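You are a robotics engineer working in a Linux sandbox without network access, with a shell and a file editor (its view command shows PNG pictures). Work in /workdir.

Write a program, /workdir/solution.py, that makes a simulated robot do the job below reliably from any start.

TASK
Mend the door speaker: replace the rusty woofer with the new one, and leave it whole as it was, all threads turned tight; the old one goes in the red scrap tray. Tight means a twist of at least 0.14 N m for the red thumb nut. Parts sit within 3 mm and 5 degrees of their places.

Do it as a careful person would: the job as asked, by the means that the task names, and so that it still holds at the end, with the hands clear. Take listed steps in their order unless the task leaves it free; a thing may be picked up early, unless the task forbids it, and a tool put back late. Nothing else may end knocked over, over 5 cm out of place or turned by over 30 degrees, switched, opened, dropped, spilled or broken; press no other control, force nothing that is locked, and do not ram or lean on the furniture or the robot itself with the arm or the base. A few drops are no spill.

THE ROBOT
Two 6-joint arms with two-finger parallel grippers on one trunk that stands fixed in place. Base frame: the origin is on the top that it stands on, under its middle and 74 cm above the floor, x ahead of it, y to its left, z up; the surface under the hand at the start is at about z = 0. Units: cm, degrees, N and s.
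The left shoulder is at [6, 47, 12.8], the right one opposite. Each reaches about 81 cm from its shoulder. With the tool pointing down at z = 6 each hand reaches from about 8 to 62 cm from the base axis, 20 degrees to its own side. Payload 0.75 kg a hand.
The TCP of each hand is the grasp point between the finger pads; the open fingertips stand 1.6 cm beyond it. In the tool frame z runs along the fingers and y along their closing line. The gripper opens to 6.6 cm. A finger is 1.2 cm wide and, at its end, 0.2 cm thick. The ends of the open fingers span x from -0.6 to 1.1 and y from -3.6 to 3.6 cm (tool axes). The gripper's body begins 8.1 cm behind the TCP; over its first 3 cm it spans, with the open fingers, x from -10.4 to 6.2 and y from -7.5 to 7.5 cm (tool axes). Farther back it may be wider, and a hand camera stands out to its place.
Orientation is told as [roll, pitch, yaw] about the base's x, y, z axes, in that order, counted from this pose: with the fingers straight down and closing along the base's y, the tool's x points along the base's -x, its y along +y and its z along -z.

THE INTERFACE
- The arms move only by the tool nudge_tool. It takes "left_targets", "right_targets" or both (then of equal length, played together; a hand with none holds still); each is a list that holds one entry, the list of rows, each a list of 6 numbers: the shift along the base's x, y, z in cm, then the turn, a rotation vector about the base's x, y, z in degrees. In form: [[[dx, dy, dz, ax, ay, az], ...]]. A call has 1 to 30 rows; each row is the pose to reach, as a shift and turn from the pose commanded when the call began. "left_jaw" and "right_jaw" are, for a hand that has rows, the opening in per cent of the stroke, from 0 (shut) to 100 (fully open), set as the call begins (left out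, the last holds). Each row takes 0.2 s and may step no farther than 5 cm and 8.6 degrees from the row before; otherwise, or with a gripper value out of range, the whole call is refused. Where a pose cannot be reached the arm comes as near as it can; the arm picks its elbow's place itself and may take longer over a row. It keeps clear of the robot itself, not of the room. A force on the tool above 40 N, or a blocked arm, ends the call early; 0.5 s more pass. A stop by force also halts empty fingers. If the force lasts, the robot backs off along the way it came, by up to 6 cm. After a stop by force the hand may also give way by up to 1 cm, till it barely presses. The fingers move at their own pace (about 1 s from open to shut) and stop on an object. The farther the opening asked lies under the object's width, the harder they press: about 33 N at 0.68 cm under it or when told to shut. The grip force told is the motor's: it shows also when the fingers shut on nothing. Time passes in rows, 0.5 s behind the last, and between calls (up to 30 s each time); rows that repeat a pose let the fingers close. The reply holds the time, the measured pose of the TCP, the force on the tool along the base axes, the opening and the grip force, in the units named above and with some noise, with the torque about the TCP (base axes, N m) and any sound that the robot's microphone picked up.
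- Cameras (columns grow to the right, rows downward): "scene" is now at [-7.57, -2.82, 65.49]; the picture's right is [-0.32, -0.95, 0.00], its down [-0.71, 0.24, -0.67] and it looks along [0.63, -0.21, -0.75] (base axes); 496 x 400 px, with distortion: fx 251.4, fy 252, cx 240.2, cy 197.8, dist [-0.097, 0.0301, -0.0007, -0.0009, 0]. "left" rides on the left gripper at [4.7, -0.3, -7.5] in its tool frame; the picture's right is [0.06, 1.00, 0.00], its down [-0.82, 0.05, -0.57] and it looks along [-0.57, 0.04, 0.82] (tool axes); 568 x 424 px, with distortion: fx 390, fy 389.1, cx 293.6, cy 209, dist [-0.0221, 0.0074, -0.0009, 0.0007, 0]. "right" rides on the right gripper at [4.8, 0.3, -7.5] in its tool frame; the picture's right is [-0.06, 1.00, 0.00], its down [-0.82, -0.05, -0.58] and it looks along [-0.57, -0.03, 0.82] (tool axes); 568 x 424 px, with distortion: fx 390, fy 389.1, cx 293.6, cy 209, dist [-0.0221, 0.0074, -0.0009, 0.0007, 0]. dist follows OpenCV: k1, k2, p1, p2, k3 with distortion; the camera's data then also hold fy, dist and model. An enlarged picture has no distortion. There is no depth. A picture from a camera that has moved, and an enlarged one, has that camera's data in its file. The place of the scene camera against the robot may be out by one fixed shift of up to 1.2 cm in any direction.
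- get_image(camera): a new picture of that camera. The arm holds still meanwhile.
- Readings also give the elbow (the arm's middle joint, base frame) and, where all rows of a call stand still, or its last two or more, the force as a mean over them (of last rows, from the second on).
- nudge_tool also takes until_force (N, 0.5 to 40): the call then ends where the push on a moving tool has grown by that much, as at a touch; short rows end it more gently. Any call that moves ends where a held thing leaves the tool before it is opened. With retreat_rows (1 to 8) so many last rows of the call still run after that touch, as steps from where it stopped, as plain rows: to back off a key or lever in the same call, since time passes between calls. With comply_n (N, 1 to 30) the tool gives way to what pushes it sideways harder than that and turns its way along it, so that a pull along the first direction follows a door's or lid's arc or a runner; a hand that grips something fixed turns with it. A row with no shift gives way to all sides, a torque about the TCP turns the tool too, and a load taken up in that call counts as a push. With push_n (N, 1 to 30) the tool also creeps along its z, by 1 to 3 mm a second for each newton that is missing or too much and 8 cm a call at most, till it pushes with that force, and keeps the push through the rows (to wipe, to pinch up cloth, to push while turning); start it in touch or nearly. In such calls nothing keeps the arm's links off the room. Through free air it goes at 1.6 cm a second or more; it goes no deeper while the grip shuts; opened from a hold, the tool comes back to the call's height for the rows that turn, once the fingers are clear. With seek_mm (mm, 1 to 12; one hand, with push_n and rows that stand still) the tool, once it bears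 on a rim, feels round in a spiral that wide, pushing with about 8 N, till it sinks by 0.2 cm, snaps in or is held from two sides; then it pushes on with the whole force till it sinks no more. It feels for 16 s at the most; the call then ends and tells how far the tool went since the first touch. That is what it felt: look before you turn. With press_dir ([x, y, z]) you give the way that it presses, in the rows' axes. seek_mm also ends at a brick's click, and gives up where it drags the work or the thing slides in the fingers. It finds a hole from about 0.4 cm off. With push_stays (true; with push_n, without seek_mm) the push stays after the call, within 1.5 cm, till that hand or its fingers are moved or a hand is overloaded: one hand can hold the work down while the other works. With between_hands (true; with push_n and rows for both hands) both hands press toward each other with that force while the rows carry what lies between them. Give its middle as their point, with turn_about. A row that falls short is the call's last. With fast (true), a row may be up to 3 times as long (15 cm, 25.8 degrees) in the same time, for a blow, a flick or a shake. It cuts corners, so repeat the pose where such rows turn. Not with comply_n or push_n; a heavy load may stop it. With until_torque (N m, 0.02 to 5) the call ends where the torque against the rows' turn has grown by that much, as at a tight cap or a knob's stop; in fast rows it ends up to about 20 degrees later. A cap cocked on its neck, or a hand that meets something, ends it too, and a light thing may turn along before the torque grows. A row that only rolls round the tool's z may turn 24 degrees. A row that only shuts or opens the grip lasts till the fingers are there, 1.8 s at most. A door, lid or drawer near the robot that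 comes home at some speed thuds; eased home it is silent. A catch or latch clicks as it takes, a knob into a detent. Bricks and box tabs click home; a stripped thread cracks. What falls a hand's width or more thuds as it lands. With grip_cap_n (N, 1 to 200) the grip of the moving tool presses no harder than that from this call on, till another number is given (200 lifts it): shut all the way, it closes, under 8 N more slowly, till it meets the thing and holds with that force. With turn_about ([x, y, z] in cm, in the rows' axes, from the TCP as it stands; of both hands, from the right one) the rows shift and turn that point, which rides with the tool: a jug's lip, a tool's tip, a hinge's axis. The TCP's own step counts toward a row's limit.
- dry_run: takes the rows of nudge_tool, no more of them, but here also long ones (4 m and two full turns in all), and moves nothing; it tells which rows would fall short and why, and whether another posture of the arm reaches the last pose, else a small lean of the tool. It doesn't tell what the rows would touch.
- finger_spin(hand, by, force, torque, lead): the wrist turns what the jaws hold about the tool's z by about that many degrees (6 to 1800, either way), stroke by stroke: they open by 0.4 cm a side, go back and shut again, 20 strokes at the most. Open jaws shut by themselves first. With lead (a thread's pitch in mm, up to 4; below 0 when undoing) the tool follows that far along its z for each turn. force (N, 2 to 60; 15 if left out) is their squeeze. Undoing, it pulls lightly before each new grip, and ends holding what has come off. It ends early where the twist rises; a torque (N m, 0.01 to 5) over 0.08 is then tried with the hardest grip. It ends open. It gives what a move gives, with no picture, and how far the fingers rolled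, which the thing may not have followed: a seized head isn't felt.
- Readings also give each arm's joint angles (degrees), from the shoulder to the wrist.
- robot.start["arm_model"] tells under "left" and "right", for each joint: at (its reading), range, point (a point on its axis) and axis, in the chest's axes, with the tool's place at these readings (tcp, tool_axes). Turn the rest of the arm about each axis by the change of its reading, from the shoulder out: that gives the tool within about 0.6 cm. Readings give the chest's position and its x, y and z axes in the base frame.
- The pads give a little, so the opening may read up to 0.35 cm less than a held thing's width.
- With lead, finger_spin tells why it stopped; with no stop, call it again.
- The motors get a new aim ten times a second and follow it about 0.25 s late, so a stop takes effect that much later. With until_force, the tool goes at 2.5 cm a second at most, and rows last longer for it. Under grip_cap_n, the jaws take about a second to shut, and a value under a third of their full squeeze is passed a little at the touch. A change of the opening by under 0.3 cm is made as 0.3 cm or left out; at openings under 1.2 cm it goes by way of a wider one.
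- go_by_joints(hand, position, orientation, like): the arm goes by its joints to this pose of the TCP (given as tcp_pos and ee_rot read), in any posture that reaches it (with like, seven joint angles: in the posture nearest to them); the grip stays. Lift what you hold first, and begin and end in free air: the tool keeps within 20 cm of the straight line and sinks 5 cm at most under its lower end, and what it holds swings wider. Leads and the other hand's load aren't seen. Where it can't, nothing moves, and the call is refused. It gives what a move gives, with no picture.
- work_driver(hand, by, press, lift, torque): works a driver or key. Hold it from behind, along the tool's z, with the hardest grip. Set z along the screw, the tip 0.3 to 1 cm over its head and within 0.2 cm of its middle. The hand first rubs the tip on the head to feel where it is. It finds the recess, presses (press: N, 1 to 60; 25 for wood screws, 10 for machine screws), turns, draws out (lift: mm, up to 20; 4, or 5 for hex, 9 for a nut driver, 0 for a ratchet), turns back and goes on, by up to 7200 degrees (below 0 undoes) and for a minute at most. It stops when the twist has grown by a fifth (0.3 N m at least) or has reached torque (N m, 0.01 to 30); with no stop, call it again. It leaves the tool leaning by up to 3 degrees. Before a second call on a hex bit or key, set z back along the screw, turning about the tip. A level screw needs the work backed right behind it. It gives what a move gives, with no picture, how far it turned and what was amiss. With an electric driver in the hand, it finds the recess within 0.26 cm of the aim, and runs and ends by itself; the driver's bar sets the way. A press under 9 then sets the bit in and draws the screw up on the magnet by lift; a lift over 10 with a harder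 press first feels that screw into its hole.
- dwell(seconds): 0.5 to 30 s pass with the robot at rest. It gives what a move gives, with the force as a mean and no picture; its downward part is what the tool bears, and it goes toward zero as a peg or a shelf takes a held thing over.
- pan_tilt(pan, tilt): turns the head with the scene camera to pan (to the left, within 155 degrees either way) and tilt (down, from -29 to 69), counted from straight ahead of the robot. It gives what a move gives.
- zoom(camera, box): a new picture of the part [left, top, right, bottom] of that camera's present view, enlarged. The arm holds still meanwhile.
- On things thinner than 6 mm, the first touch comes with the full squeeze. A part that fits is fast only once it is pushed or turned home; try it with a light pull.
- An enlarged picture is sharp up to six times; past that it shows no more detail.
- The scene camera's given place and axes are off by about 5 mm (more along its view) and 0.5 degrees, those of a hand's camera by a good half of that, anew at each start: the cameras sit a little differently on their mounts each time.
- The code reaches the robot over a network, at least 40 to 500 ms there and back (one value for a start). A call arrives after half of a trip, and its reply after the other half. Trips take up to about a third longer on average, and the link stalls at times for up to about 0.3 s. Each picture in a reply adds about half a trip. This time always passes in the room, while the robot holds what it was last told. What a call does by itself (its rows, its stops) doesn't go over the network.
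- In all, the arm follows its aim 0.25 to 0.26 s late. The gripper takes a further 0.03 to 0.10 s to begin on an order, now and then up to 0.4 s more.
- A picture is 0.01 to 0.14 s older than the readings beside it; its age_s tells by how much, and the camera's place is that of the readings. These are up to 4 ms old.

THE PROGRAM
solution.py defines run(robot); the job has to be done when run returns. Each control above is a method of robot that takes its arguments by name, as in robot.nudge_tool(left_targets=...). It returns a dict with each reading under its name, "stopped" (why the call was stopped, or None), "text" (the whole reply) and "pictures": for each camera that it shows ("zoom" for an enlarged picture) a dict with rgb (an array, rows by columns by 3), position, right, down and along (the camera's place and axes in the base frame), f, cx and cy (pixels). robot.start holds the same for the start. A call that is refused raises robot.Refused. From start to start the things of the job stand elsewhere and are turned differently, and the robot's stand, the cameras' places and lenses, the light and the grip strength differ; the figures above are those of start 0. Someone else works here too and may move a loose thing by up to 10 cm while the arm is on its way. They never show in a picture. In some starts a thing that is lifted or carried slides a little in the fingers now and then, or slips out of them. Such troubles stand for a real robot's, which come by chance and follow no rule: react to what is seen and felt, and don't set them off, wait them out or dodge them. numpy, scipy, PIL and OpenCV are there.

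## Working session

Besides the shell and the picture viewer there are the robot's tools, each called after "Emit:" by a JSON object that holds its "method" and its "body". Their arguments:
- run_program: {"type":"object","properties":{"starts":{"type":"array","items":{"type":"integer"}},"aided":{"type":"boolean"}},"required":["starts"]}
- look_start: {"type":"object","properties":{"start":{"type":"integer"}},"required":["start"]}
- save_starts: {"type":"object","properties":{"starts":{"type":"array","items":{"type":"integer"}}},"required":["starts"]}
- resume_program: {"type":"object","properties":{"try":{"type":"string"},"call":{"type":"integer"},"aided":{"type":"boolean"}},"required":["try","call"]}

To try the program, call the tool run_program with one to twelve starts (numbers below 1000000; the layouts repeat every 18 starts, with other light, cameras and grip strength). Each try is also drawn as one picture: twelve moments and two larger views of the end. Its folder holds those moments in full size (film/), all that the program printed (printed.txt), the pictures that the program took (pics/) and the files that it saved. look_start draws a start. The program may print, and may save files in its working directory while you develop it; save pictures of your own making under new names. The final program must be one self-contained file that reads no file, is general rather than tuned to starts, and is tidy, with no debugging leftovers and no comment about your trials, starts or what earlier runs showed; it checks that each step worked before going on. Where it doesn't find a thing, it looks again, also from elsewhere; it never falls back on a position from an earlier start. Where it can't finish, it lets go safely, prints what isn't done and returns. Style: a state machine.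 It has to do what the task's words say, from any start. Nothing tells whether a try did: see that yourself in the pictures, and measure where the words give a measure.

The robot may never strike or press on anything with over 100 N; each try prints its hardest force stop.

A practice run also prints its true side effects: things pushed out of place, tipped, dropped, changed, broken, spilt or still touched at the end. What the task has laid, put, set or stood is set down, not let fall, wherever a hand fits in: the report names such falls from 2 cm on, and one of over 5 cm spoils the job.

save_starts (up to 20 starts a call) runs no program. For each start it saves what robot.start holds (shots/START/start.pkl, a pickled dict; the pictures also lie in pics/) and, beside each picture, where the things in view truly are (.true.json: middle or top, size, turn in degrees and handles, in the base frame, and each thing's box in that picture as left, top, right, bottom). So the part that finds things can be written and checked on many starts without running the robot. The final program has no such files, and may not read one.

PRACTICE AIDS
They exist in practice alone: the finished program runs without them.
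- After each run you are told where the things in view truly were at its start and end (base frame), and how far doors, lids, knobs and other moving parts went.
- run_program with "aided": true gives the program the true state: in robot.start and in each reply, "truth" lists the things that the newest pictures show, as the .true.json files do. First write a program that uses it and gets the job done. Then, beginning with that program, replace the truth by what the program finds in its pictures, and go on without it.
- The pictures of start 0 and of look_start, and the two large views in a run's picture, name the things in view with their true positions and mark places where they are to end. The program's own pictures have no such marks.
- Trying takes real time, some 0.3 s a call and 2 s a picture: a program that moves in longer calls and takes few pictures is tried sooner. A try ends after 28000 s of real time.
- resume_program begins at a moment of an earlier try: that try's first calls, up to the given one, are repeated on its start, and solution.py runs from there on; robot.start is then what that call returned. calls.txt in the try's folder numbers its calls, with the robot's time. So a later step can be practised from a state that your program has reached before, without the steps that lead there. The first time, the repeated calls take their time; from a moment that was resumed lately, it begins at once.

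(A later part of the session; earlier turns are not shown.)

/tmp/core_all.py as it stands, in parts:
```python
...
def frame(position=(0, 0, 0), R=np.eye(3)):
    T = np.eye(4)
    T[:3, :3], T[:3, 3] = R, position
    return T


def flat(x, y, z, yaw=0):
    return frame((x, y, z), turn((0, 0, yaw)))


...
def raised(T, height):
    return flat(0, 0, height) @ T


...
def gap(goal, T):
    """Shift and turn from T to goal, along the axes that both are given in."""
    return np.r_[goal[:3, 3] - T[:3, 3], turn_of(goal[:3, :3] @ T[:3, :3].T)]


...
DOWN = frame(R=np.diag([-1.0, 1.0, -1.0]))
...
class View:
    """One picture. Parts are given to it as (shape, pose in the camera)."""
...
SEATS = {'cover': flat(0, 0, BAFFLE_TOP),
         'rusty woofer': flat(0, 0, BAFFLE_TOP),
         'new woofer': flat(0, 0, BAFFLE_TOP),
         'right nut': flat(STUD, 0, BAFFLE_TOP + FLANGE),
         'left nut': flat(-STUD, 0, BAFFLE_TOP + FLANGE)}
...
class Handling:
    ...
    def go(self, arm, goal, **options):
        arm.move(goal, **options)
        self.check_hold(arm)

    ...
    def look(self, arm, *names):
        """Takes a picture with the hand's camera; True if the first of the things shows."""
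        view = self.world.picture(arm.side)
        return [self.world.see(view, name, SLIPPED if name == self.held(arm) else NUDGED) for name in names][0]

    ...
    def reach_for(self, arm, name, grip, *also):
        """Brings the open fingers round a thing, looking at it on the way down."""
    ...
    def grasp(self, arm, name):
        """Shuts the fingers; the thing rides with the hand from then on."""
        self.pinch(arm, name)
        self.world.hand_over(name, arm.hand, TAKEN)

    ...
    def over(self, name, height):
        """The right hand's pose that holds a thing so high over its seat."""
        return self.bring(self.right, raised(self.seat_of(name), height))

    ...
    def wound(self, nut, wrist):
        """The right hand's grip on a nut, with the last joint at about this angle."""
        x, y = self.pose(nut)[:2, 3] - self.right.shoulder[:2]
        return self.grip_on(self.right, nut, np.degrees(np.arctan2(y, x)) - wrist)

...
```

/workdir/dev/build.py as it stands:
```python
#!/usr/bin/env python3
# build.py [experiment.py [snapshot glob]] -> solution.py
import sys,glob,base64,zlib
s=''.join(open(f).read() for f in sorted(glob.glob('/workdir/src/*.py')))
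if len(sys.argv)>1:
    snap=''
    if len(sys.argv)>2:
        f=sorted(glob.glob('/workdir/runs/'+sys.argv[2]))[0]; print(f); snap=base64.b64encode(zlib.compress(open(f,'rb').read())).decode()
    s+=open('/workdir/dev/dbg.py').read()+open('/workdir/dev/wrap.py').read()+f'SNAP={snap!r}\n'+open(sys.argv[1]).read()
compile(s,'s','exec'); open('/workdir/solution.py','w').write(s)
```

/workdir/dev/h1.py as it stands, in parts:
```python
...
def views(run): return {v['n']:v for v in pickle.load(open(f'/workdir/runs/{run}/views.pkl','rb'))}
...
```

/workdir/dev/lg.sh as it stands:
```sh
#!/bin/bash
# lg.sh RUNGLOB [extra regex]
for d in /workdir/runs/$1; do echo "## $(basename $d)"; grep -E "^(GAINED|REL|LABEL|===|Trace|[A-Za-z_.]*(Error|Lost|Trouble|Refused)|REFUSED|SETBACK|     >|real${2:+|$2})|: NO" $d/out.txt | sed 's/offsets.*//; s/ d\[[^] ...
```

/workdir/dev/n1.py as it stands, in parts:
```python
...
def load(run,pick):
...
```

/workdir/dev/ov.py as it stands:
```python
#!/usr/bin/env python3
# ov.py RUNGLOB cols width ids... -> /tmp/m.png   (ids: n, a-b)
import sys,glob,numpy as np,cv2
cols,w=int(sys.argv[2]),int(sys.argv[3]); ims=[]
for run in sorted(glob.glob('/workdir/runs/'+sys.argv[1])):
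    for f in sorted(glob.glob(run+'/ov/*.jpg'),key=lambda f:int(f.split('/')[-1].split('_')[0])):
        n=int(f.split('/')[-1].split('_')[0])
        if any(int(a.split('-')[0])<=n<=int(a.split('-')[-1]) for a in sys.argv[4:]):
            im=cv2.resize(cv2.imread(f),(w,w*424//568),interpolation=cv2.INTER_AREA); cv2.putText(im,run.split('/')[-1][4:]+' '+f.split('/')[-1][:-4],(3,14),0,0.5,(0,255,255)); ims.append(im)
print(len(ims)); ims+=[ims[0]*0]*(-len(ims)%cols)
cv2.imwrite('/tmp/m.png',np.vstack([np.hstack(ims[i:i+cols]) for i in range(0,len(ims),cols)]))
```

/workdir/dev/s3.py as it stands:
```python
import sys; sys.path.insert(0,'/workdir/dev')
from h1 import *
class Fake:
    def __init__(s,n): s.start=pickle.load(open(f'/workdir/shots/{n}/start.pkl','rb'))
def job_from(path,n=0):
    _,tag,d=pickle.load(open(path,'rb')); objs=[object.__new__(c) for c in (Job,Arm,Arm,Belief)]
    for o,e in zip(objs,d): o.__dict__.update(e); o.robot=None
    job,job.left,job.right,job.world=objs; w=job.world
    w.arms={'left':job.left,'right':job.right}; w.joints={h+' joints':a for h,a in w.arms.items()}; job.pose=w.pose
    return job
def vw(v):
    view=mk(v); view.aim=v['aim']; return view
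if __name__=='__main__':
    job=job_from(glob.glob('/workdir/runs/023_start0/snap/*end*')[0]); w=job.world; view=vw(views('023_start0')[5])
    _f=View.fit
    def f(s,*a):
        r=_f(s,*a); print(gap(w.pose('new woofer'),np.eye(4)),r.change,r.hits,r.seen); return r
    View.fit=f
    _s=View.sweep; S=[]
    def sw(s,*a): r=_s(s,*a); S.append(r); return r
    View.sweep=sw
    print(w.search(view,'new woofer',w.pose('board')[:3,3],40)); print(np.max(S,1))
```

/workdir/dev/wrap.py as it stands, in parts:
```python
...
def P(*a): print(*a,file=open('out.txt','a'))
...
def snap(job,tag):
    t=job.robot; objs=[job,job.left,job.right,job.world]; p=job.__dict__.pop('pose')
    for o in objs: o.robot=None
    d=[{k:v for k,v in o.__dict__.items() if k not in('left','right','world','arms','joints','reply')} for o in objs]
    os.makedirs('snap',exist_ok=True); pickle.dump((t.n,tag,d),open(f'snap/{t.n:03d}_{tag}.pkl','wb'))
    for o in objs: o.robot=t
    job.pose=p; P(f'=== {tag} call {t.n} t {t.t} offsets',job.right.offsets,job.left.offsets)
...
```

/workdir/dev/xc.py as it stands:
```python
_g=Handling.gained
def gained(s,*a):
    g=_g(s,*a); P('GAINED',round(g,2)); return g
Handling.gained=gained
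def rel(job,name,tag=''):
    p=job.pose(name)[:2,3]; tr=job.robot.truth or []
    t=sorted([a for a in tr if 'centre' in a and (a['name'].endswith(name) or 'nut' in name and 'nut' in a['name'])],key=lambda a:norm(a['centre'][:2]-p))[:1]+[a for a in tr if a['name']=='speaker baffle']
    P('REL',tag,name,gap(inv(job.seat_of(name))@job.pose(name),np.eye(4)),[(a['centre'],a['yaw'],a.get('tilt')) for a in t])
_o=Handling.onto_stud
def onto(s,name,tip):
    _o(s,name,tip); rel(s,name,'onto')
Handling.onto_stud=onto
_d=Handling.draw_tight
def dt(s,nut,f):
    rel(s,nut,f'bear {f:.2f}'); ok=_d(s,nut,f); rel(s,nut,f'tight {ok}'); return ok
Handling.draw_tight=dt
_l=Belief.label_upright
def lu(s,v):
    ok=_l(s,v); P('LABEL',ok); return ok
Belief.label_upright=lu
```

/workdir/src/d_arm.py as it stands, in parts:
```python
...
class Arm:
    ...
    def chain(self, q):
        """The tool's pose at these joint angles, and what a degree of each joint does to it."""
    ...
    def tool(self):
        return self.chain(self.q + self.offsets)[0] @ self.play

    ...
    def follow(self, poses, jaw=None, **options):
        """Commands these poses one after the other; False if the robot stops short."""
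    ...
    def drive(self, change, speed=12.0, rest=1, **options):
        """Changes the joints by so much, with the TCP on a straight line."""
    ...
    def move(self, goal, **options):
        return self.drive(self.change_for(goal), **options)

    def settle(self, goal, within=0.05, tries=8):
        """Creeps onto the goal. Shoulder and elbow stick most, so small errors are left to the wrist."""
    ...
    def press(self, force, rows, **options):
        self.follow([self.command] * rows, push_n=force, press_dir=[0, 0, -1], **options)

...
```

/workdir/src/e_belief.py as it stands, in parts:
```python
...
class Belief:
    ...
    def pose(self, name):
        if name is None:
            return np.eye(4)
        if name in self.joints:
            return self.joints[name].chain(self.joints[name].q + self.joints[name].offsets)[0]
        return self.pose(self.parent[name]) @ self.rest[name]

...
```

```bash
cd /workdir
cat > /tmp/x.py <<'EOF'
def sink(arm,depth):
    change=np.zeros(6); change[1]=-depth/arm.chain(arm.q)[1][2,1]; return arm.drive(change,speed=1.5)
def err(job,nut): return gap(inv(job.pose('baffle')@SEATS[nut])@job.pose(nut),np.eye(4))[:3]
def experiment(job,state):
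    r=job.right; w=job.world; nut='right nut'; job.tight=set()
    job.reach_for(r,nut,job.wound(nut,-150),'baffle'); job.grasp(r,nut)
    job.go(r,raised(r.tool(),2.0),speed=4); job.look(r,nut,'baffle')
    job.go(r,job.over(nut,1.9),speed=5); snap(job,'over')
    for mode,off in (('s',(0,0)),('s',(0.12,0)),('s',(-0.12,0)),('s',(0,0.12)),('s',(0,-0.12)),('s',(0.2,0.1)),('k',(0.2,0.1)),('k',(-0.1,0.25)),('k',(-0.25,-0.1)),('w',(0.2,0.1)),('w',(-0.1,0.25)),('w',(-0.25,-0.1))):
        o=flat(*(job.pose('baffle')[:2,:2]@off),0)
        r.move(o@job.over(nut,1.5),speed=3); job.look(r,nut,'baffle'); r.settle(o@job.over(nut,1.4),0.05,4); e=err(job,nut)
        sink(r,e[2]-0.75); e2=err(job,nut); P('REL',mode,off,e,'->',e2,r.force)
        if e2[2]>0.95 and mode=='k':
            r.press(6,5,seek_mm=4); P('REL  seek',err(job,nut),r.force)
        if e2[2]>0.95 and mode=='w':
            base=r.command
            for rad in (0.25,0.4):
                t=np.linspace(0,4*np.pi,24); r.follow([flat(rad*np.cos(a),rad*np.sin(a),0)@base for a in t]+[base]*2); P('REL  wiggle',rad,err(job,nut),r.force)
                if err(job,nut)[2]<0.9: break
        job.look(r,nut,'baffle'); rel(job,nut)
        r.move(job.over(nut,2.0),speed=3)
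EOF
cat dev/xc.py /tmp/x.py > dev/x9.py; python3 dev/build.py dev/x9.py '020_start0/snap/302*'
```

```text
/workdir/runs/020_start0/snap/302_end.pkl
```

Emit:
{"method": "resume_program", "body": {"try": "020_start0", "call": 302, "aided": true}}

```text
start 0: the program ran to its end; ended at 662 s after 119 calls; force stops 0; side effects: sp nut is still touched; picture: runs/024_start0/film.png
truly, at the start (base frame, cm): new woofer middle [35.9, 11.7, 3.6], turned -9.0 degrees; grey splash cover middle [33.8, -14.8, 8.1], turned -90.0 degrees; scrap top [37.8, -39.1, 1.6], turned -90.0 degrees; green work shorts middle [33.2, 33.1, 3.4], its own corners (two of the hem, then the upper outer ends) [[32.2, 28.5, 0.1], [45.1, 29.4, 0.1], [45.0, 39.8, 0.5], [30.2, 42.4, 0.2]], the middle of its top edge [40.8, 35.1, 0.1], 18% lying open; red scrap tray middle [37.8, -39.1, 2.6], turned -90.0 degrees; speaker baffle middle [33.8, -14.8, 3.5], turned -90.0 degrees; green work board middle [35.8, -14.8, 0.6], turned -90.0 degrees
truly, at the end (base frame, cm): new woofer middle [33.1, -15.5, 6.7], turned 88.0 degrees; red thumb nut middle [38.0, -9.0, 5.6], turned -8.0 degrees; red thumb nut middle [33.0, -22.5, 7.8], turned -36.0 degrees; grey splash cover middle [12.5, -23.6, 3.8], turned -90.0 degrees; rusty woofer middle [38.4, -38.5, 4.0], turned -92.0 degrees; scrap top [37.8, -39.1, 1.6], turned -90.0 degrees; speaker baffle middle [33.1, -15.6, 3.5], turned -92.0 degrees; green work board middle [35.8, -14.8, 0.6], turned -90.0 degrees; red scrap tray middle [37.8, -39.1, 2.6], turned -90.0 degrees; green work shorts middle [33.2, 33.1, 3.4], its own corners (two of the hem, then the upper outer ends) [[32.2, 28.5, 0.1], [45.1, 29.4, 0.1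], [45.0, 39.8, 0.5], [30.2, 42.4, 0.2]], the middle of its top edge [40.8, 35.1, 0.1], 18% lying open; speaker leaflet middle [63.2, -11.2, 13.3], turned -90.0 degrees
```

```bash
cd /workdir; W=260 dev/lg.sh '024*'
```

```text
## 024_start0
=== over call 317 t 521.7 
REL s (0, 0) [ 0. -0.02 1.5 ] -> [ 0.03 -0.12 1.05] [-3.9 -3.5 6.4]
REL right nut [ 0.09 -0.24 1.1 -0.73 -0.34 -0. ] [([32.9, -22.2, 7.0], -32.0, 1), ([33.2, -15.4, 3.5], -91.0, 0)]
REL s (0.12, 0) [ 0.12 -0.03 1.54] -> [ 0.12 -0.02 1.15] [-7.6 -6.4 10.9]
REL right nut [ 0.15 -0.13 1.16 -0.76 -0.43 -0. ] [([33.0, -22.3, 7.0], -35.0, 1), ([33.2, -15.4, 3.5], -91.0, 0)]
REL s (-0.12, 0) [-0.09 -0.14 1.38] -> [-0.08 -0.13 1.15] [-7.3 -6.5 9.8]
REL right nut [-0.01 -0.3 1.16 -0.41 0.04 0. ] [([32.9, -22.1, 7.0], -35.0, 0), ([33.2, -15.4, 3.5], -91.0, 0)]
REL s (0, 0.12) [0.02 0.12 1.24] -> [0.07 0.04 0.66] [2. 0.3 4.2]
REL right nut [ 0.02 0. 0.65 2.11 0.66 -0.01] [([33.1, -22.2, 6.4], -35.0, 2), ([33.2, -15.4, 3.5], -91.0, 0)]
REL s (0, -0.12) [-0.04 -0.07 1.5 ] -> [-0.04 -0.09 1.11] [-7.1 -7.5 5.4]
REL right nut [ 0.03 -0.25 1.16 -0.52 -0.65 -0. ] [([32.9, -22.1, 7.0], -36.0, 1), ([33.2, -15.4, 3.5], -91.0, 0)]
REL s (0.2, 0.1) [0.19 0.12 1.39] -> [0.27 0.11 1.1 ] [-2.4 -1.1 15. ]
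REL right nut [ 0.22 0.06 1.13 -0.49 -0.24 -0. ] [([33.1, -22.5, 7.0], -35.0, 1), ([33.2, -15.4, 3.5], -91.0, 0)]
REL k (0.2, 0.1) [0.23 0.25 1.47] -> [0.31 0.23 1.11] [-5.7 -4.6 3.1]
 > the right tool went since the first touch: [0.22, -1.01, -0.69] | stopped in row 5 (right hand): it sank and bears again, or is held from two sides; the commanded pose is now the measured one
REL seek [1.26 0.48 0.42] [1.9 1. 4.8]
REL right nut [ 0.96 0.83 0.48 -0.58 -0.38 -0. ] [([33.4, -23.4, 6.3], -36.0, 2), ([33.2, -15.4, 3.5], -91.0, 0)]
REL k (-0.1, 0.25) [-0.07 0.28 1.39] -> [-0.05 0.25 1.04] [-5.5 -3.9 4.1]
 > the right tool went since the first touch: [0.08, -0.05, -0.55] | stopped in row 5 (right hand): it sank and bears again, or is held from two sides; the commanded pose is now the measured one
REL seek [0. 0.33 0.52] [1.8 2.2 3.6]
REL right nut [-0.01 0.06 0.59 -4.47 -3.44 -0.13] [([33.3, -22.2, 6.4], -36.0, 6), ([33.3, -15.4, 3.5], -91.0, 0)]
REL k (-0.25, -0.1) [-0.25 -0.05 1.45] -> [-0.15 -0.15 1.14] [-4.5 -5.5 1.4]
 > the right tool went since the first touch: [-0.47, 0.43, -1.09] | stopped in row 5 (right hand): it sank and bears again, or is held from two sides; the commanded pose is now the measured one
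REL seek [-0.53 -0.61 0.07] [2.7 2.7 4.7]
REL right nut [-0.22 -0.94 0.07 -0.12 -1.41 -0. ] [([32.2, -21.7, 5.9], -36.0, 2), ([33.1, -15.6, 3.5], -92.0, 0)]
REL w (0.2, 0.1) [0.17 0.11 1.32] -> [0.11 0.15 0.95] [-0.1 -1.8 2.9]
REL right nut [ 0.06 0.05 0.97 -0.22 0.25 0. ] [([32.9, -22.4, 6.8], -36.0, 0), ([33.1, -15.6, 3.5], -92.0, 0)]
REL w (-0.1, 0.25) [-0.07 0.25 1.33] -> [-0.04 0.23 1.08] [-0.6 -0.9 3.3]
REL wiggle 0.25 [0.1 0.06 0.5 ] [-2.1 -1. 1.3]
REL right nut [ 0.08 -0.03 0.52 -0.6 -1.02 -0.01] [([32.9, -22.4, 6.3], -36.0, 0), ([33.1, -15.6, 3.5], -92.0, 0)]
REL w (-0.25, -0.1) [-0.35 -0.07 1.47] -> [-0.32 -0.11 1.09] [-7.2 -6.6 4.5]
REL wiggle 0.25 [-0.48 0.08 1.1 ] [-1.5 -1.6 6.2]
REL wiggle 0.4 [-0.49 0.08 1.11] [1.6 1.8 7.3]
REL right nut [-0.45 -0.28 1.13 -0.67 -0.26 -0. ] [([32.8, -21.8, 7.0], -36.0, 1), ([33.1, -15.6, 3.5], -92.0, 0)]
=== end call 421 t 661.9 
real 293.9237802028656 cpu 9.840133005
```

```bash
cd /workdir; awk '/=== over/{p=1} p' runs/024_start0/out.txt | head -64 | sed -E "s/offsets.*//; s/nudge_ r \{'rows': //; s/ Tz.*//; s/  +/ /g; s/ ->.*(hand)?\[ ?3[0-9].*//; s/miss \[[^]]*\]//" | cut -c1-190; python3 dev/ov.py 024_start0 3 600 318-340
```

```text
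=== over call 317 t 521.7 
 318 t522.7 2, 'to': [-0.21, 0.17, -0.07, 0.54, 0.18, -0.08]} p [32.83, -21.68, 8.31] [0.4, 2.9, -163.7] F [7.6, 6.8, -2.4]
  dq [ 0.14 -0.15 0.34 0.3 -0.44 0.01] e [-0.02 0.11 -0.06 0.34 0.01 0.01]
 see 319 right right nut: ok 52/64 d[-0.01 0.01 0.02 0.09 -0.04 0. ] 56/64 d[-0.02 0.04 0.07 0.28 -0.11 0.08] -> right hand [ 0.19 0.01 2.39 -0.58 0.12 -55.62]
 see 319 right baffle: ok 105/138 d[-0.04 -0.02 0.03 -0.02 0.01 -0.01] 103/139 d[-0.04 -0.02 0.02 -0.01 -0. -0.1 ]
 320 t524.2 2, 'to': [0.17, -0.14, -0.08, -0.14, -0.1, -0.36]} p [32.81, -21.68, 8.32] [0.4, 2.9, -163.7] F [6.4, 6.8, -1.0]
  dq [-0.04 0. 0. -0.54 -0.1 0.2 ] e [ 0.01 0.14 -0.13 0.2 0.14 -0.05]
 321 t525.2 2, 'to': [0.04, -0.06, -0.09, -0.26, -0.03, 0.03]} p [32.97, -21.9, 8.32] [0.9, 3.2, -163.7] F [7.1, 5.9, -0.9]
  dq [-0.02 0. 0. -0.23 0.02 0.06] e [-0.09 -0.08 0.12 -0.44 -0.09 0.17]
 322 t526.2 2, 'to': [-0.18, 0.23, -0.0, 0.31, 0.21, 0.47]} p [32.88, -21.79, 8.34] [0.6, 3.0, -163.8] F [3.9, 3.3, -4.1]
  dq [ 0.08 0. 0. 0.38 -0.08 -0.16] e [-0.05 0.02 -0.08 0.03 0.17 0.08]
 323 t527.2 2, 'to': [-0.01, 0.04, 0.0, 0.03, -0.03, 0.13]} p [32.84, -21.75, 8.35] [0.6, 3.0, -163.6] F [8.3, 7.1, -0.9]
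  dq [ 0.05 0. 0. 0.01 -0.04 -0.08] e [ 0.03 -0.01 -0. -0. 0.06 -0.04]
 324 t528.8 5, 'to': [-0.16, -0.18, -1.9, -2.11, 2.15, -0.06]} p [32.76, -21.77, 7.89] [0.7, 2.4, -163.6] F [-3.9, -3.5, 6.4]
  dq [0. 1.17 0. 0. 0. 0. ] e [-0.04 -0.56 0.14 0.22 -0.18 -0.13]
REL s (0, 0) [ 0. -0.02 1.5 ] -> [ 0.03 -0.12 1.05] [-3.9 -3.5 6.4]
 see 325 right right nut: ok 53/65 d[-0. 0. 0.01 -0.02 -0.02 -0. ] 53/63 d[-0.01 0.02 0.05 -0.06 -0.2 0.04] -> right hand [ 0.19 0.01 2.39 -0.57 0.09 -55.62]
 see 325 right baffle: ok 99/135 d[-0. -0. -0.01 -0.03 0.01 -0.02] 97/135 d[-0.01 0.01 -0.01 -0.03 0.02 -0.11]
REL right nut [ 0.09 -0.24 1.1 -0.73 -0.34 -0. ] [([32.9, -22.2, 7.0], -32.0, 1), ([33.2, -15.4, 3.5], -91.0, 0)]
 326 t530.7 4, 'to': [0.39, 0.32, 2.7, 2.2, -2.5, -0.19]} p [32.9, -21.61, 8.66] [0.6, 2.8, -163.6] F [1.4, 0.5, -7.2]
  dq [ 0.03 -0.85 -0.78 -0.63 1.04 0.32] e [ 0.08 0.5 -0.32 0.12 0.08 0.05]
 327 t531.9 3, 'to': [-0.06, -0.52, -0.68, -0.15, -0.02, 0.12]} p [32.98, -21.82, 8.49] [0.5, 3.0, -163.7] F [7.9, 8.0, 0.0]
  dq [-0.21 -0.22 1.02 -0.11 -1.05 -0.18] e [-0.11 0.09 -0.47 0.1 0.41 -0.03]
 see 328 right right nut: ok 13/65 d[-0. 0. 0. 0.01 0. -0.01] 52/65 d[-0.04 0.05 -0.15 -0.03 0.27 0.11] -> right hand [ 0.26 0.01 2.53 -0.41 0.34 -55.73]
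 see 328 right baffle: ok 101/137 d[-0.02 -0.01 0.02 -0.02 0.01 -0.01] 102/136 d[-0.02 -0.01 0.01 -0.01 0. -0.09]
 329 t533.3 2, 'to': [-0.17, 0.01, -0.32, -0.55, 0.15, -0.07]} p [32.94, -21.85, 8.28] [1.0, 3.4, -163.6] F [7.0, 6.6, -0.8]
  dq [ 0.22 0. 0.2 -0.54 -0.03 0.46] e [ 0.13 0.18 0.03 -0.57 -0.36 0.37]
 330 t534.5 2, 'to': [0.24, 0.26, 0.43, 0.43, 0.21, -0.08]} p [32.87, -21.79, 8.41] [0.7, 3.0, -163.7] F [-1.2, -0.9, -5.9]
  dq [-0.1 0. -0.21 0.47 0.61 -0.29] e [-0. -0.01 -0.08 0.07 -0.11 0.01]
 331 t535.5 2, 'to': [-0.05, -0.07, -0.01, -0.2, 0.17, 0.01]} p [32.79, -21.87, 8.52] [0.8, 2.6, -163.7] F [-1.1, -0.8, -5.6]
  dq [-0.01 0. 0. -0.02 0.25 -0.03] e [-0.05 -0.06 -0.17 0.15 0.38 -0.1 ]
 332 t537.1 5, 'to': [-0.15, -0.14, -1.95, -2.1, 2.17, -0.0]} p [32.82, -21.85, 8.12] [1.1, 2.1, -163.7] F [-7.6, -6.4, 10.9]
  dq [0. 1.24 0. 0. 0. 0. ] e [ 0.01 -0.5 -0.16 -0.04 0. 0.03]
REL s (0.12, 0) [ 0.12 -0.03 1.54] -> [ 0.12 -0.02 1.15] [-7.6 -6.4 10.9]
 see 333 right right nut: ok 56/65 d[ 0. -0.01 -0.01 -0.09 0.08 0.04] 58/65 d[ 0.01 -0.02 -0.03 -0.18 0.09 0.08] -> right hand [ 0.25 0.01 2.54 -0.29 0.36 -55.76]
 see 333 right baffle: ok 98/133 d[-0. -0.01 -0.02 -0.03 0.01 -0.02] 97/134 d[-0. 0. -0.02 -0.03 0.02 -0.16]
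REL right nut [ 0.15 -0.13 1.16 -0.76 -0.43 -0. ] [([33.0, -22.3, 7.0], -35.0, 1), ([33.2, -15.4, 3.5], -91.0, 0)]
 334 t539.0 4, 'to': [0.08, 0.35, 2.44, 2.03, -2.41, -0.11]} p [32.87, -21.66, 8.73] [1.0, 2.6, -163.7] F [2.3, 1.1, -6.7]
  dq [ 0.24 -0.83 -0.67 -0.61 0.82 0.51] e [ 0.01 0.56 -0.25 0.07 0.03 -0.07]
 335 t540.0 2, 'to': [-0.19, -0.09, -0.89, -0.29, 0.25, 0.06]} p [32.82, -21.55, 8.52] [0.9, 3.1, -163.7] F [5.2, 4.6, -0.3]
  dq [ 0.12 -0.01 0.57 -0.07 -0.91 0.15] e [ 0.14 -0.02 -0.06 -0.13 -0.04 0.24]
 see 336 right right nut: ok 51/65 d[-0. -0. 0. -0.02 0.06 0.07] 51/65 d[-0.01 -0.01 -0.01 -0.15 0.43 0.21] -> right hand [ 0.25 0. 2.54 -0.24 0.41 -55.84]
 see 336 right baffle: ok 112/138 d[-0. -0.02 0.02 -0.02 -0. -0.01] 109/139 d[-0. -0.02 0.02 -0.01 -0.01 -0.09]
 337 t541.4 2, 'to': [0.16, -0.11, -0.11, 0.03, -0.33, 0.23]} p [32.92, -21.62, 8.46] [1.0, 3.3, -163.3] F [6.5, 5.9, 1.1]
  dq [-0.14 0. 0.25 -0.22 -0.52 -0.04] e [-0. 0.22 -0.37 -0.3 0.33 -0.25]
 338 t542.4 2, 'to': [-0.21, -0.05, 0.06, -0.15, 0.72, -0.56]} p [32.8, -21.69, 8.46] [0.8, 2.8, -163.8] F [2.0, 3.1, -1.4]
  dq [-0.01 -0. 0. 0.25 0.2 0.22] e [-0.15 -0.02 0.01 0.22 0.17 -0.12]
 339 t543.4 2, 'to': [0.03, 0.16, 0.01, 0.13, -0.4, 0.22]} p [32.73, -21.71, 8.37] [0.9, 2.9, -163.8] F [6.9, 5.8, 0.2]
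  dq [ 0.14 0. 0. -0.18 -0.14 0.13] e [-0.01 -0.05 0.27 0.01 -0.11 0.09]
 340 t544.4 2, 'to': [0.07, 0.08, 0.01, 0.17, -0.23, 0.48]} p [32.66, -21.64, 8.37] [1.1, 3.0, -163.5] F [4.2, 3.5, -0.4]
  dq [ 0.02 0. -0. -0.02 -0.3 -0.07] e [ 0.26 -0. 0.01 -0.24 0.3 0.18]
 341 t546.0 5, 'to': [-0.18, -0.19, -1.78, -2.07, 2.08, -0.18]} p [32.68, -21.66, 8.13] [1.0, 2.7, -163.5] F [-7.3, -6.5, 9.8]
  dq [0. 0.99 0. 0. 0. 0. ] e [-0.17 -0.66 0.06 0.27 -0.18 -0.29]
REL s (-0.12, 0) [-0.09 -0.14 1.38] -> [-0.08 -0.13 1.15] [-7.3 -6.5 9.8]
 see 342 right right nut: ok 53/65 d[ 0. -0. -0. 0.01 0.01 0.05] 55/65 d[ 0.02 0.01 -0.01 0.51 -0.47 0.2 ] -> right hand [ 0.25 0. 2.54 -0.25 0.42 -55.88]
 see 342 right baffle: ok 104/138 d[-0.02 0. -0.01 -0.03 0.02 -0.02] 103/138 d[-0.02 0.02 -0.01 -0.03 0.02 -0.13]
REL right nut [-0.01 -0.3 1.16 -0.41 0.04 0. ] [([32.9, -22.1, 7.0], -35.0, 0), ([33.2, -15.4, 3.5], -91.0, 0)]
 343 t547.9 4, 'to': [0.54, -0.02, 2.69, 1.79, -2.35, -0.16]} p [32.85, -21.92, 8.66] [1.4, 2.7, -163.5] F [-0.7, 1.2, -6.8]
  dq [-0.2 -0.6 -0.97 -0.45 1.46 0.01] e [-0.05 0.3 0.26 -0.35 -0.18 0.08]
 344 t548.9 2, 'to': [-0.32, -0.11, -2.05, -1.15, 1.98, -0.05]} p [32.92, -21.78, 8.24] [1.1, 2.5, -163.6] F [-3.5, -1.9, 0.4]
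  dq [-0.08 0.26 0.05 0.35 -0.69 -0.24] e [-0.04 0.37 -0.01 0.04 0.05 0.06]
 see 345 right right nut: ok 54/65 d[ 0. -0. 0. -0. -0.01 0.11] 54/65 d[ 0. -0. -0.01 0.06 -0.08 0.18] -> right hand [ 0.25 0. 2.54 -0.25 0.42 -55.99]
 see 345 right baffle: ok 105/135 d[-0.01 -0.01 0. -0.02 0.01 -0.01] 102/135 d[-0.01 -0. 0. -0.02 0.01 -0.1 ]
 346 t550.3 2, 'to': [0.19, 0.29, 0.38, 0.2, -0.41, 0.12]} p [33.03, -21.65, 8.32] [1.1, 2.6, -163.6] F [-6.1, -7.3, -2.4]
5
```

View /tmp/m.png

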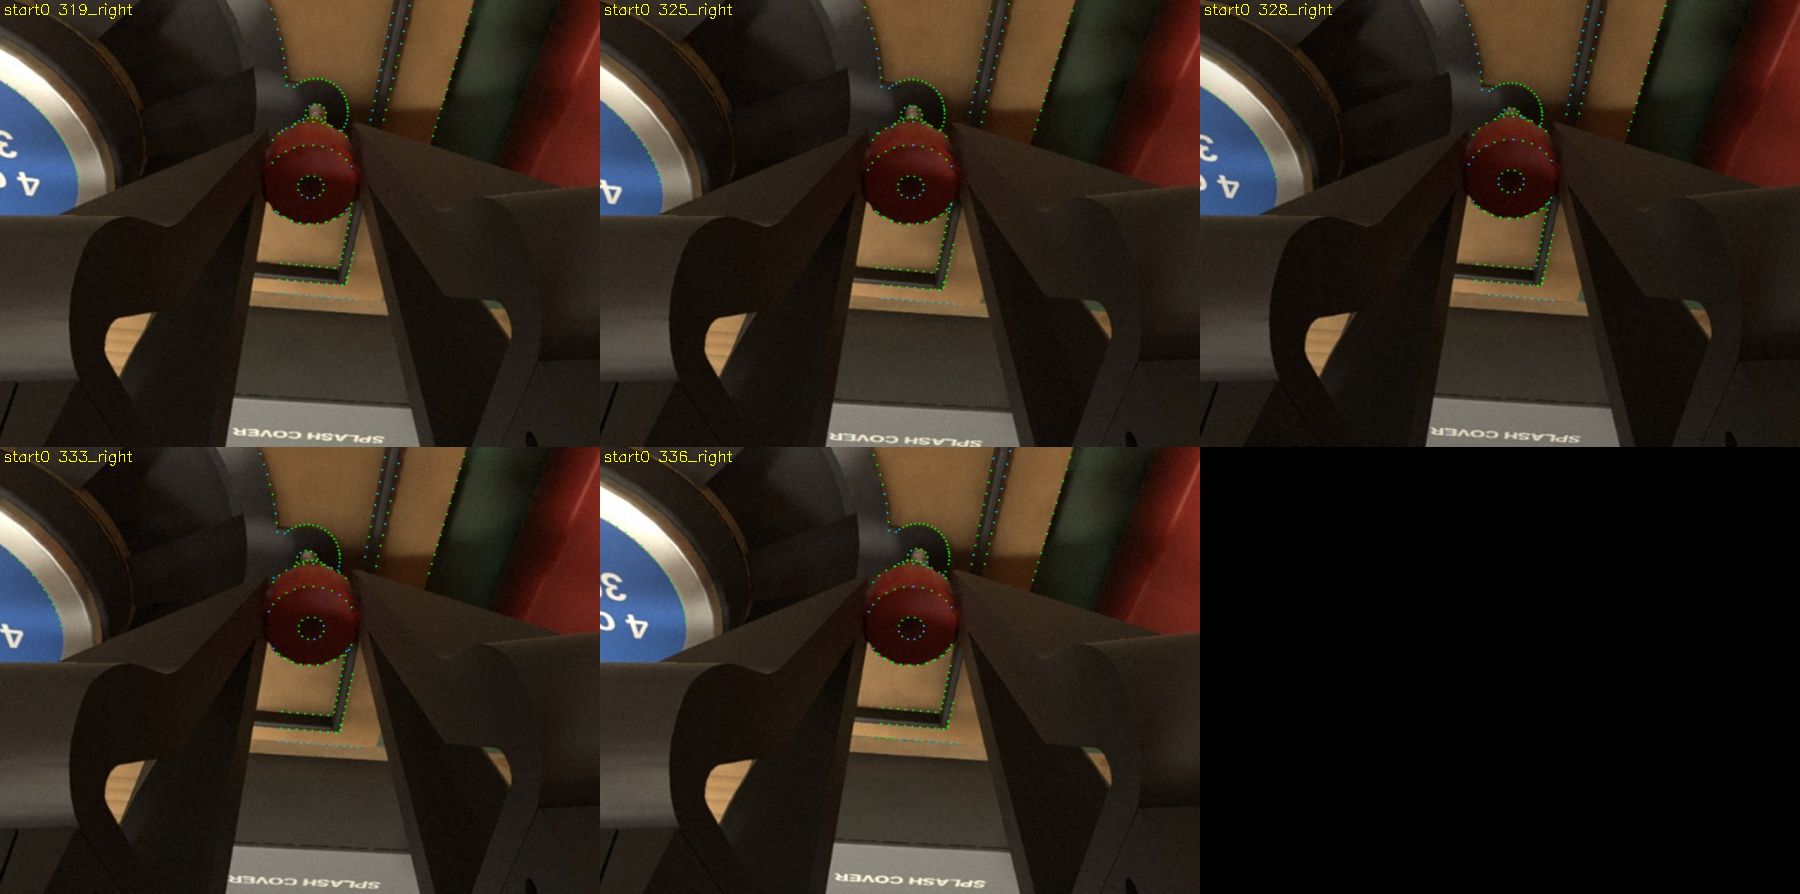

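```bash
cd /workdir; cat > dev/k6.py <<'EOF'
import sys; sys.path.insert(0,'/workdir/dev')
from s3 import *
for run in sys.argv[1:]:
    L={n:(name,k,r) for n,name,k,r in pickle.load(open(f'/workdir/runs/{run}/log.pkl','rb'))}; D=[]
    for n,v in views(run).items():
        if v['cam']!='right' or n-1 not in L or L[n-1][0]!='nudge_tool' or 'right_targets' not in L[n-1][1]: continue
        k,r=L[n-1][1:]; R=Rotation.from_euler('xyz',r['right_ee_rot'],degrees=True).as_matrix()
        g=gap(v['arms']['right'][1],frame(r['right_tcp_pos'],R)@DOWN); D.append(g)
        if run.startswith('024'): print(n,len(k['right_targets'][0]),np.round(k['right_targets'][0][-1],2),g)
    D=np.array(D); print(run,len(D),'rms',np.sqrt((D**2).mean(0)),'median',np.median(abs(D),0),'mean',D.mean(0))
EOF
python3 dev/k6.py 024_start0 023_start7 021_start0
```

```text
306 2 [-0.16  0.28 -2.38 -1.16  1.91  0.3 ] [-0.15  0.01 -0.01  0.26  0.17 -0.02]
308 5 [ 0.11 -0.17 -2.52 -0.26  0.31 -0.5 ] [-0.16  0.03  0.01  0.29  0.21  0.02]
316 5 [ 0.21  0.2   3.61  1.42 -1.62 -0.06] [-0.13  0.02  0.01  0.29  0.14 -0.03]
319 2 [-0.21  0.17 -0.07  0.54  0.18 -0.08] [-0.14  0.05  0.04  0.24  0.17  0.03]
325 5 [-0.16 -0.18 -1.9  -2.11  2.15 -0.06] [-0.13  0.02  0.03  0.3   0.21  0.06]
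328 3 [-0.06 -0.52 -0.68 -0.15 -0.02  0.12] [-0.11  0.05  0.    0.32  0.14  0.03]
333 5 [-0.15 -0.14 -1.95 -2.1   2.17 -0.  ] [-0.15  0.01  0.    0.34  0.13 -0.02]
336 2 [-0.19 -0.09 -0.89 -0.29  0.25  0.06] [-0.16  0.02  0.02  0.25  0.16  0.01]
342 5 [-0.18 -0.19 -1.78 -2.07  2.08 -0.18] [-0.12  0.04  0.    0.32  0.22  0.01]
345 2 [-0.32 -0.11 -2.05 -1.15  1.98 -0.05] [-0.14  0.02  0.01  0.32  0.21  0.01]
349 4 [-0.14 -0.14 -1.84 -2.16  2.2  -0.01] [-0.13  0.03  0.01  0.27  0.11 -0.03]
352 2 [-0.39 -0.25 -2.04 -1.4   1.65  0.1 ] [-0.17  0.    0.    0.25  0.2  -0.02]
358 5 [-0.06 -0.06 -0.76 -0.81  0.85 -0.  ] [-0.14  0.03  0.06  0.28  0.2  -0.04]
361 2 [-0.34 -0.21 -0.69  0.26  0.41 -0.09] [-0.16  0.02  0.02  0.25  0.16  0.04]
364 5 [-0.16 -0.15 -1.94 -2.06  2.21  0.06] [-0.13  0.04  0.01  0.24  0.17 -0.01]
367 2 [-0.31 -0.33 -2.01 -1.07  1.91  0.3 ] [-0.17  0.03  0.03  0.32  0.16  0.03]
374 5 [0. 0. 0. 0. 0. 0.] [-0.12  0.01  0.06  0.33  0.19 -0.01]
377 2 [ 0.39  0.03 -1.64 -1.01  1.1   0.13] [-0.13  0.01  0.01  0.25  0.17 -0.02]
381 5 [0. 0. 0. 0. 0. 0.] [-0.15  0.    0.02  0.34  0.23 -0.02]
384 2 [-0.17  0.27 -1.34 -0.85  0.92  0.04] [-0.14  0.04  0.04  0.36  0.16  0.01]
391 5 [0. 0. 0. 0. 0. 0.] [-0.13  0.04  0.01  0.32  0.2  -0.05]
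394 2 [-0.06 -0.52 -1.82 -1.74  1.35  0.12] [-0.13  0.04 -0.    0.3   0.18 -0.02]
400 4 [-0.11 -0.02 -0.58 -0.73  0.65  0.18] [-0.12  0.02  0.03  0.31  0.14 -0.04]
403 3 [ 0.39 -0.06 -1.65 -1.15  1.01  0.01] [-0.12  0.02  0.03  0.29  0.2  -0.02]
409 26 [0. 0. 0. 0. 0. 0.] [-0.12  0.01  0.02  0.22  0.21 -0.02]
412 3 [-0.48  0.06 -2.03 -1.22  1.89 -0.07] [-0.13 -0.   -0.01  0.33  0.16  0.04]
420 26 [0. 0. 0. 0. 0. 0.] [-0.16  0.02  0.02  0.28  0.12 -0.01]
024_start0 27 rms [0.14 0.03 0.02 0.29 0.18 0.03] median [0.13 0.02 0.01 0.29 0.17 0.02] mean [-0.14  0.02  0.02  0.29  0.17 -0.  ]
023_start7 88 rms [0.09 0.05 0.02 0.07 0.06 0.07] median [0.09 0.04 0.02 0.05 0.05 0.03] mean [-0.08  0.04  0.    0.05 -0.04 -0.02]
021_start0 33 rms [0.11 0.05 0.03 0.25 0.17 0.07] median [0.12 0.03 0.02 0.25 0.16 0.02] mean [-0.1   0.02  0.02  0.24  0.11  0.01]
```

```bash
cd /workdir; cat > dev/k7.py <<'EOF'
import sys; sys.path.insert(0,'/workdir/dev')
from s3 import *
def rd(r,h): return frame(r[h+'_tcp_pos'],Rotation.from_euler('xyz',r[h+'_ee_rot'],degrees=True).as_matrix())@DOWN
for s in (0,7,1,2,3):
    st=Fake(s).start; M=inv(rd(st,'right'))@View('r',st['pictures']['right']).told; print(s,gap(M,np.eye(4)))
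run=sys.argv[1]; st=Fake(int(run.split('start')[1])).start; M0=inv(rd(st,'right'))@View('r',st['pictures']['right']).told
L={n:(name,k,r) for n,name,k,r in pickle.load(open(f'/workdir/runs/{run}/log.pkl','rb'))}
for i,(n,v) in enumerate(views(run).items()):
    if v['cam']!='right' or n-1 not in L or L[n-1][0]!='nudge_tool' or (i%3 and n>100): continue
    r=L[n-1][2]; T=v['told']@inv(M0); print(n,r['right_tcp_pos'],r['right_ee_rot'],r['right_grip_width'],'base',gap(T,rd(r,'right')),'tool',gap(inv(rd(r,'right'))@T,np.eye(4)))
EOF
python3 dev/k7.py 023_start7 | head -48
```

```text
0 [  4.82   0.29  -7.53 -26.94 -28.36  90.23]
7 [  4.8    0.32  -7.54 -26.94 -28.49  90.08]
1 [  4.79   0.29  -7.56 -26.96 -28.54  90.15]
2 [  4.72   0.33  -7.52 -26.94 -28.6   90.25]
3 [  4.79   0.29  -7.54 -26.89 -28.53  90.29]
11 [26.86, -42.03, 28.52] [-0.3, 0.3, 0.3] 3.6 base [-0.01 -0.01  0.03  0.03  0.03 -0.05] tool [ 0.01 -0.01 -0.03 -0.03  0.03  0.04]
13 [26.84, -42.04, 28.53] [-0.3, 0.3, 0.3] 6.59 base [ 0.   -0.01  0.03  0.03  0.02 -0.05] tool [-0.   -0.01 -0.03 -0.03  0.02  0.04]
15 [20.0, -10.46, 29.27] [0.1, 0.1, -0.1] 6.59 base [-0.01 -0.03  0.01 -0.05  0.02  0.01] tool [ 0.01 -0.03 -0.01  0.05  0.02 -0.01]
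17 [27.68, -19.53, 24.97] [1.0, -1.1, 60.6] 6.59 base [ 0.04  0.02 -0.   -0.04 -0.08 -0.06] tool [-0.04 -0.03  0.    0.09 -0.01  0.06]
19 [27.77, -0.27, 22.9] [-0.3, 1.7, -58.9] 6.59 base [-0.08  0.01 -0.01  0.02 -0.03 -0.06] tool [ 0.05 -0.06  0.01 -0.04 -0.    0.06]
58 [33.44, -8.47, 17.0] [-0.6, 1.3, -88.9] 4.0 base [-0.09 -0.03 -0.02  0.04 -0.03 -0.07] tool [-0.03 -0.09  0.02 -0.03  0.04  0.07]
60 [33.46, -8.52, 14.4] [-0.7, 1.3, -88.9] 4.0 base [-0.09 -0.01 -0.01  0.06 -0.04 -0.07] tool [-0.01 -0.09  0.01 -0.04  0.06  0.06]
70 [33.33, -8.66, 13.87] [-1.9, -0.4, -88.9] 1.33 base [-0.09  0.    0.    0.12 -0.08 -0.05] tool [ 0.   -0.09  0.   -0.08  0.12  0.04]
79 [13.21, -16.6, 8.65] [-1.2, 0.6, -89.2] 1.33 base [-0.09  0.02 -0.02  0.01  0.02 -0.03] tool [ 0.02 -0.09  0.02  0.02  0.02  0.03]
86 [13.08, -16.45, 11.81] [-0.8, 0.9, -88.5] 4.03 base [-0.1   0.02  0.02  0.05  0.02 -0.08] tool [ 0.03 -0.1  -0.02  0.02  0.05  0.08]
90 [33.53, -16.3, 12.02] [-0.5, 1.6, -102.0] 3.24 base [-0.1   0.    0.01  0.08  0.02  0.02] tool [-0.02 -0.09 -0.01  0.04  0.07 -0.02]
92 [33.45, -16.39, 9.49] [-0.8, 1.3, -102.1] 3.24 base [-0.1   0.   -0.    0.09 -0.   -0.02] tool [-0.02 -0.1   0.    0.02  0.09  0.02]
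97 [33.43, -16.5, 6.89] [-1.0, 1.2, -118.1] 3.24 base [-0.09  0.02 -0.    0.05 -0.02 -0.06] tool [-0.03 -0.09  0.    0.01  0.05  0.06]
115 [33.39, -16.43, 7.46] [-1.4, 1.2, -118.0] 3.17 base [-0.08  0.06 -0.01  0.18 -0.13 -0.41] tool [ 0.02 -0.1   0.01 -0.04  0.23  0.4 ]
134 [33.42, -16.49, 7.68] [-1.0, 1.3, -118.3] 3.24 base [-0.12  0.03  0.01  0.09 -0.02  0.01] tool [-0.03 -0.12 -0.01  0.03  0.09 -0.01]
146 [37.96, -16.42, 8.82] [-1.2, 0.8, -163.2] 2.02 base [-0.1   0.08  0.02  0.02 -0.06 -0.05] tool [-0.07 -0.11 -0.02  0.    0.07  0.05]
161 [33.46, -2.87, 9.49] [-0.9, 1.2, -91.6] 3.24 base [-0.08 -0.03 -0.02  0.    0.01  0.01] tool [-0.03 -0.08  0.02  0.01  0.   -0.01]
178 [33.55, -3.09, 7.12] [-0.7, 0.9, -107.7] 3.24 base [-0.1   0.01  0.    0.03 -0.02 -0.04] tool [-0.02 -0.1  -0.   -0.01  0.03  0.04]
198 [33.49, -3.14, 7.39] [-0.8, 1.2, -107.7] 3.24 base [-0.13  0.02  0.01  0.1   0.12 -0.03] tool [-0.02 -0.13 -0.01  0.15  0.06  0.04]
220 [33.23, -3.03, 8.23] [-1.3, 0.7, -137.6] 2.05 base [-0.12  0.04  0.01  0.06 -0.03 -0.06] tool [-0.06 -0.11 -0.01  0.03  0.06  0.06]
234 [33.4, -9.84, 13.6] [1.8, 0.3, 0.8] 6.59 base [-0.02 -0.   -0.02 -0.02  0.01  0.  ] tool [ 0.02 -0.    0.02  0.02  0.01 -0.  ]
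248 [38.05, -34.33, 7.46] [1.7, -0.6, 0.3] 5.44 base [-0.    0.01 -0.02  0.04 -0.04 -0.06] tool [ 0.    0.    0.02 -0.04 -0.04  0.06]
262 [14.29, 2.9, 6.96] [1.5, 1.5, 1.7] 6.59 base [ 0.01 -0.01 -0.03 -0.02  0.03 -0.06] tool [-0.01 -0.01  0.03  0.02  0.02  0.06]
275 [33.19, -9.69, 12.49] [-0.3, -0.2, -178.7] 5.44 base [-0.07  0.07 -0.02  0.09 -0.05 -0.  ] tool [-0.07 -0.07  0.02  0.09  0.05  0.  ]
290 [33.28, -9.72, 11.08] [-0.6, 0.0, -178.7] 5.44 base [-0.09  0.08 -0.03  0.08 -0.11  0.  ] tool [-0.08 -0.09  0.03  0.08  0.11 -0.  ]
300 [37.92, -16.46, 11.52] [-1.6, 0.2, -166.1] 3.2 base [-0.09  0.03  0.01  0.07 -0.05 -0.01] tool [-0.08 -0.05 -0.    0.05  0.07  0.01]
308 [33.14, -16.56, 8.89] [-1.8, -0.5, -166.5] 2.05 base [-0.12  0.08  0.03  0.07 -0.04 -0.02] tool [-0.1  -0.11 -0.02  0.06  0.05  0.02]
326 [33.32, -16.35, 8.21] [-2.7, 0.6, -166.6] 2.05 base [-0.09  0.08  0.01  0.13 -0.11  0.02] tool [-0.07 -0.1  -0.01  0.1   0.13 -0.03]
337 [33.15, -16.59, 8.31] [-2.7, 1.3, -166.9] 2.05 base [-0.11  0.09 -0.    0.02 -0.06 -0.03] tool [-0.08 -0.11  0.01  0.01  0.06  0.03]
348 [33.11, -16.59, 8.65] [-2.8, 1.8, -167.7] 2.05 base [-0.11  0.09 -0.03  0.07 -0.04  0.01] tool [-0.09 -0.11  0.03  0.05  0.05 -0.01]
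367 [33.15, -16.33, 7.41] [-1.7, 1.0, -148.5] 3.24 base [-0.07  0.05  0.01  0.   -0.05  0.02] tool [-0.04 -0.08 -0.01 -0.02  0.04 -0.02]
387 [33.18, -16.72, 7.1] [1.1, -1.3, 47.1] 3.2 base [ 0.    0.03  0.02 -0.02 -0.05 -0.02] tool [-0.02  0.02 -0.02  0.05 -0.02  0.02]
425 [33.05, -16.8, 7.06] [-1.8, 0.7, -147.9] 3.17 base [-0.13  0.1   0.    0.17  0.08  0.18] tool [-0.06 -0.16  0.    0.19  0.02 -0.18]
448 [37.82, -3.2, 9.37] [-1.8, 0.2, -155.2] 3.2 base [-0.1   0.05  0.01  0.07 -0.07 -0.04] tool [-0.07 -0.09 -0.    0.03  0.09  0.04]
471 [33.18, -3.07, 7.48] [-1.9, 1.4, -137.7] 3.24 base [-0.12  0.03 -0.02  0.06 -0.03 -0.01] tool [-0.06 -0.1   0.02  0.02  0.06  0.01]
513 [33.18, -3.14, 7.4] [-1.5, 1.0, -138.0] 3.17 base [-0.09  0.06 -0.03  0.12 -0.05  0.03] tool [-0.03 -0.1   0.03  0.06  0.12 -0.03]
531 [32.92, -3.45, 6.99] [-1.5, 1.3, -138.0] 3.17 base [-0.12  0.04  0.02  0.02 -0.07  0.03] tool [-0.06 -0.11 -0.02 -0.03  0.07 -0.04]
```

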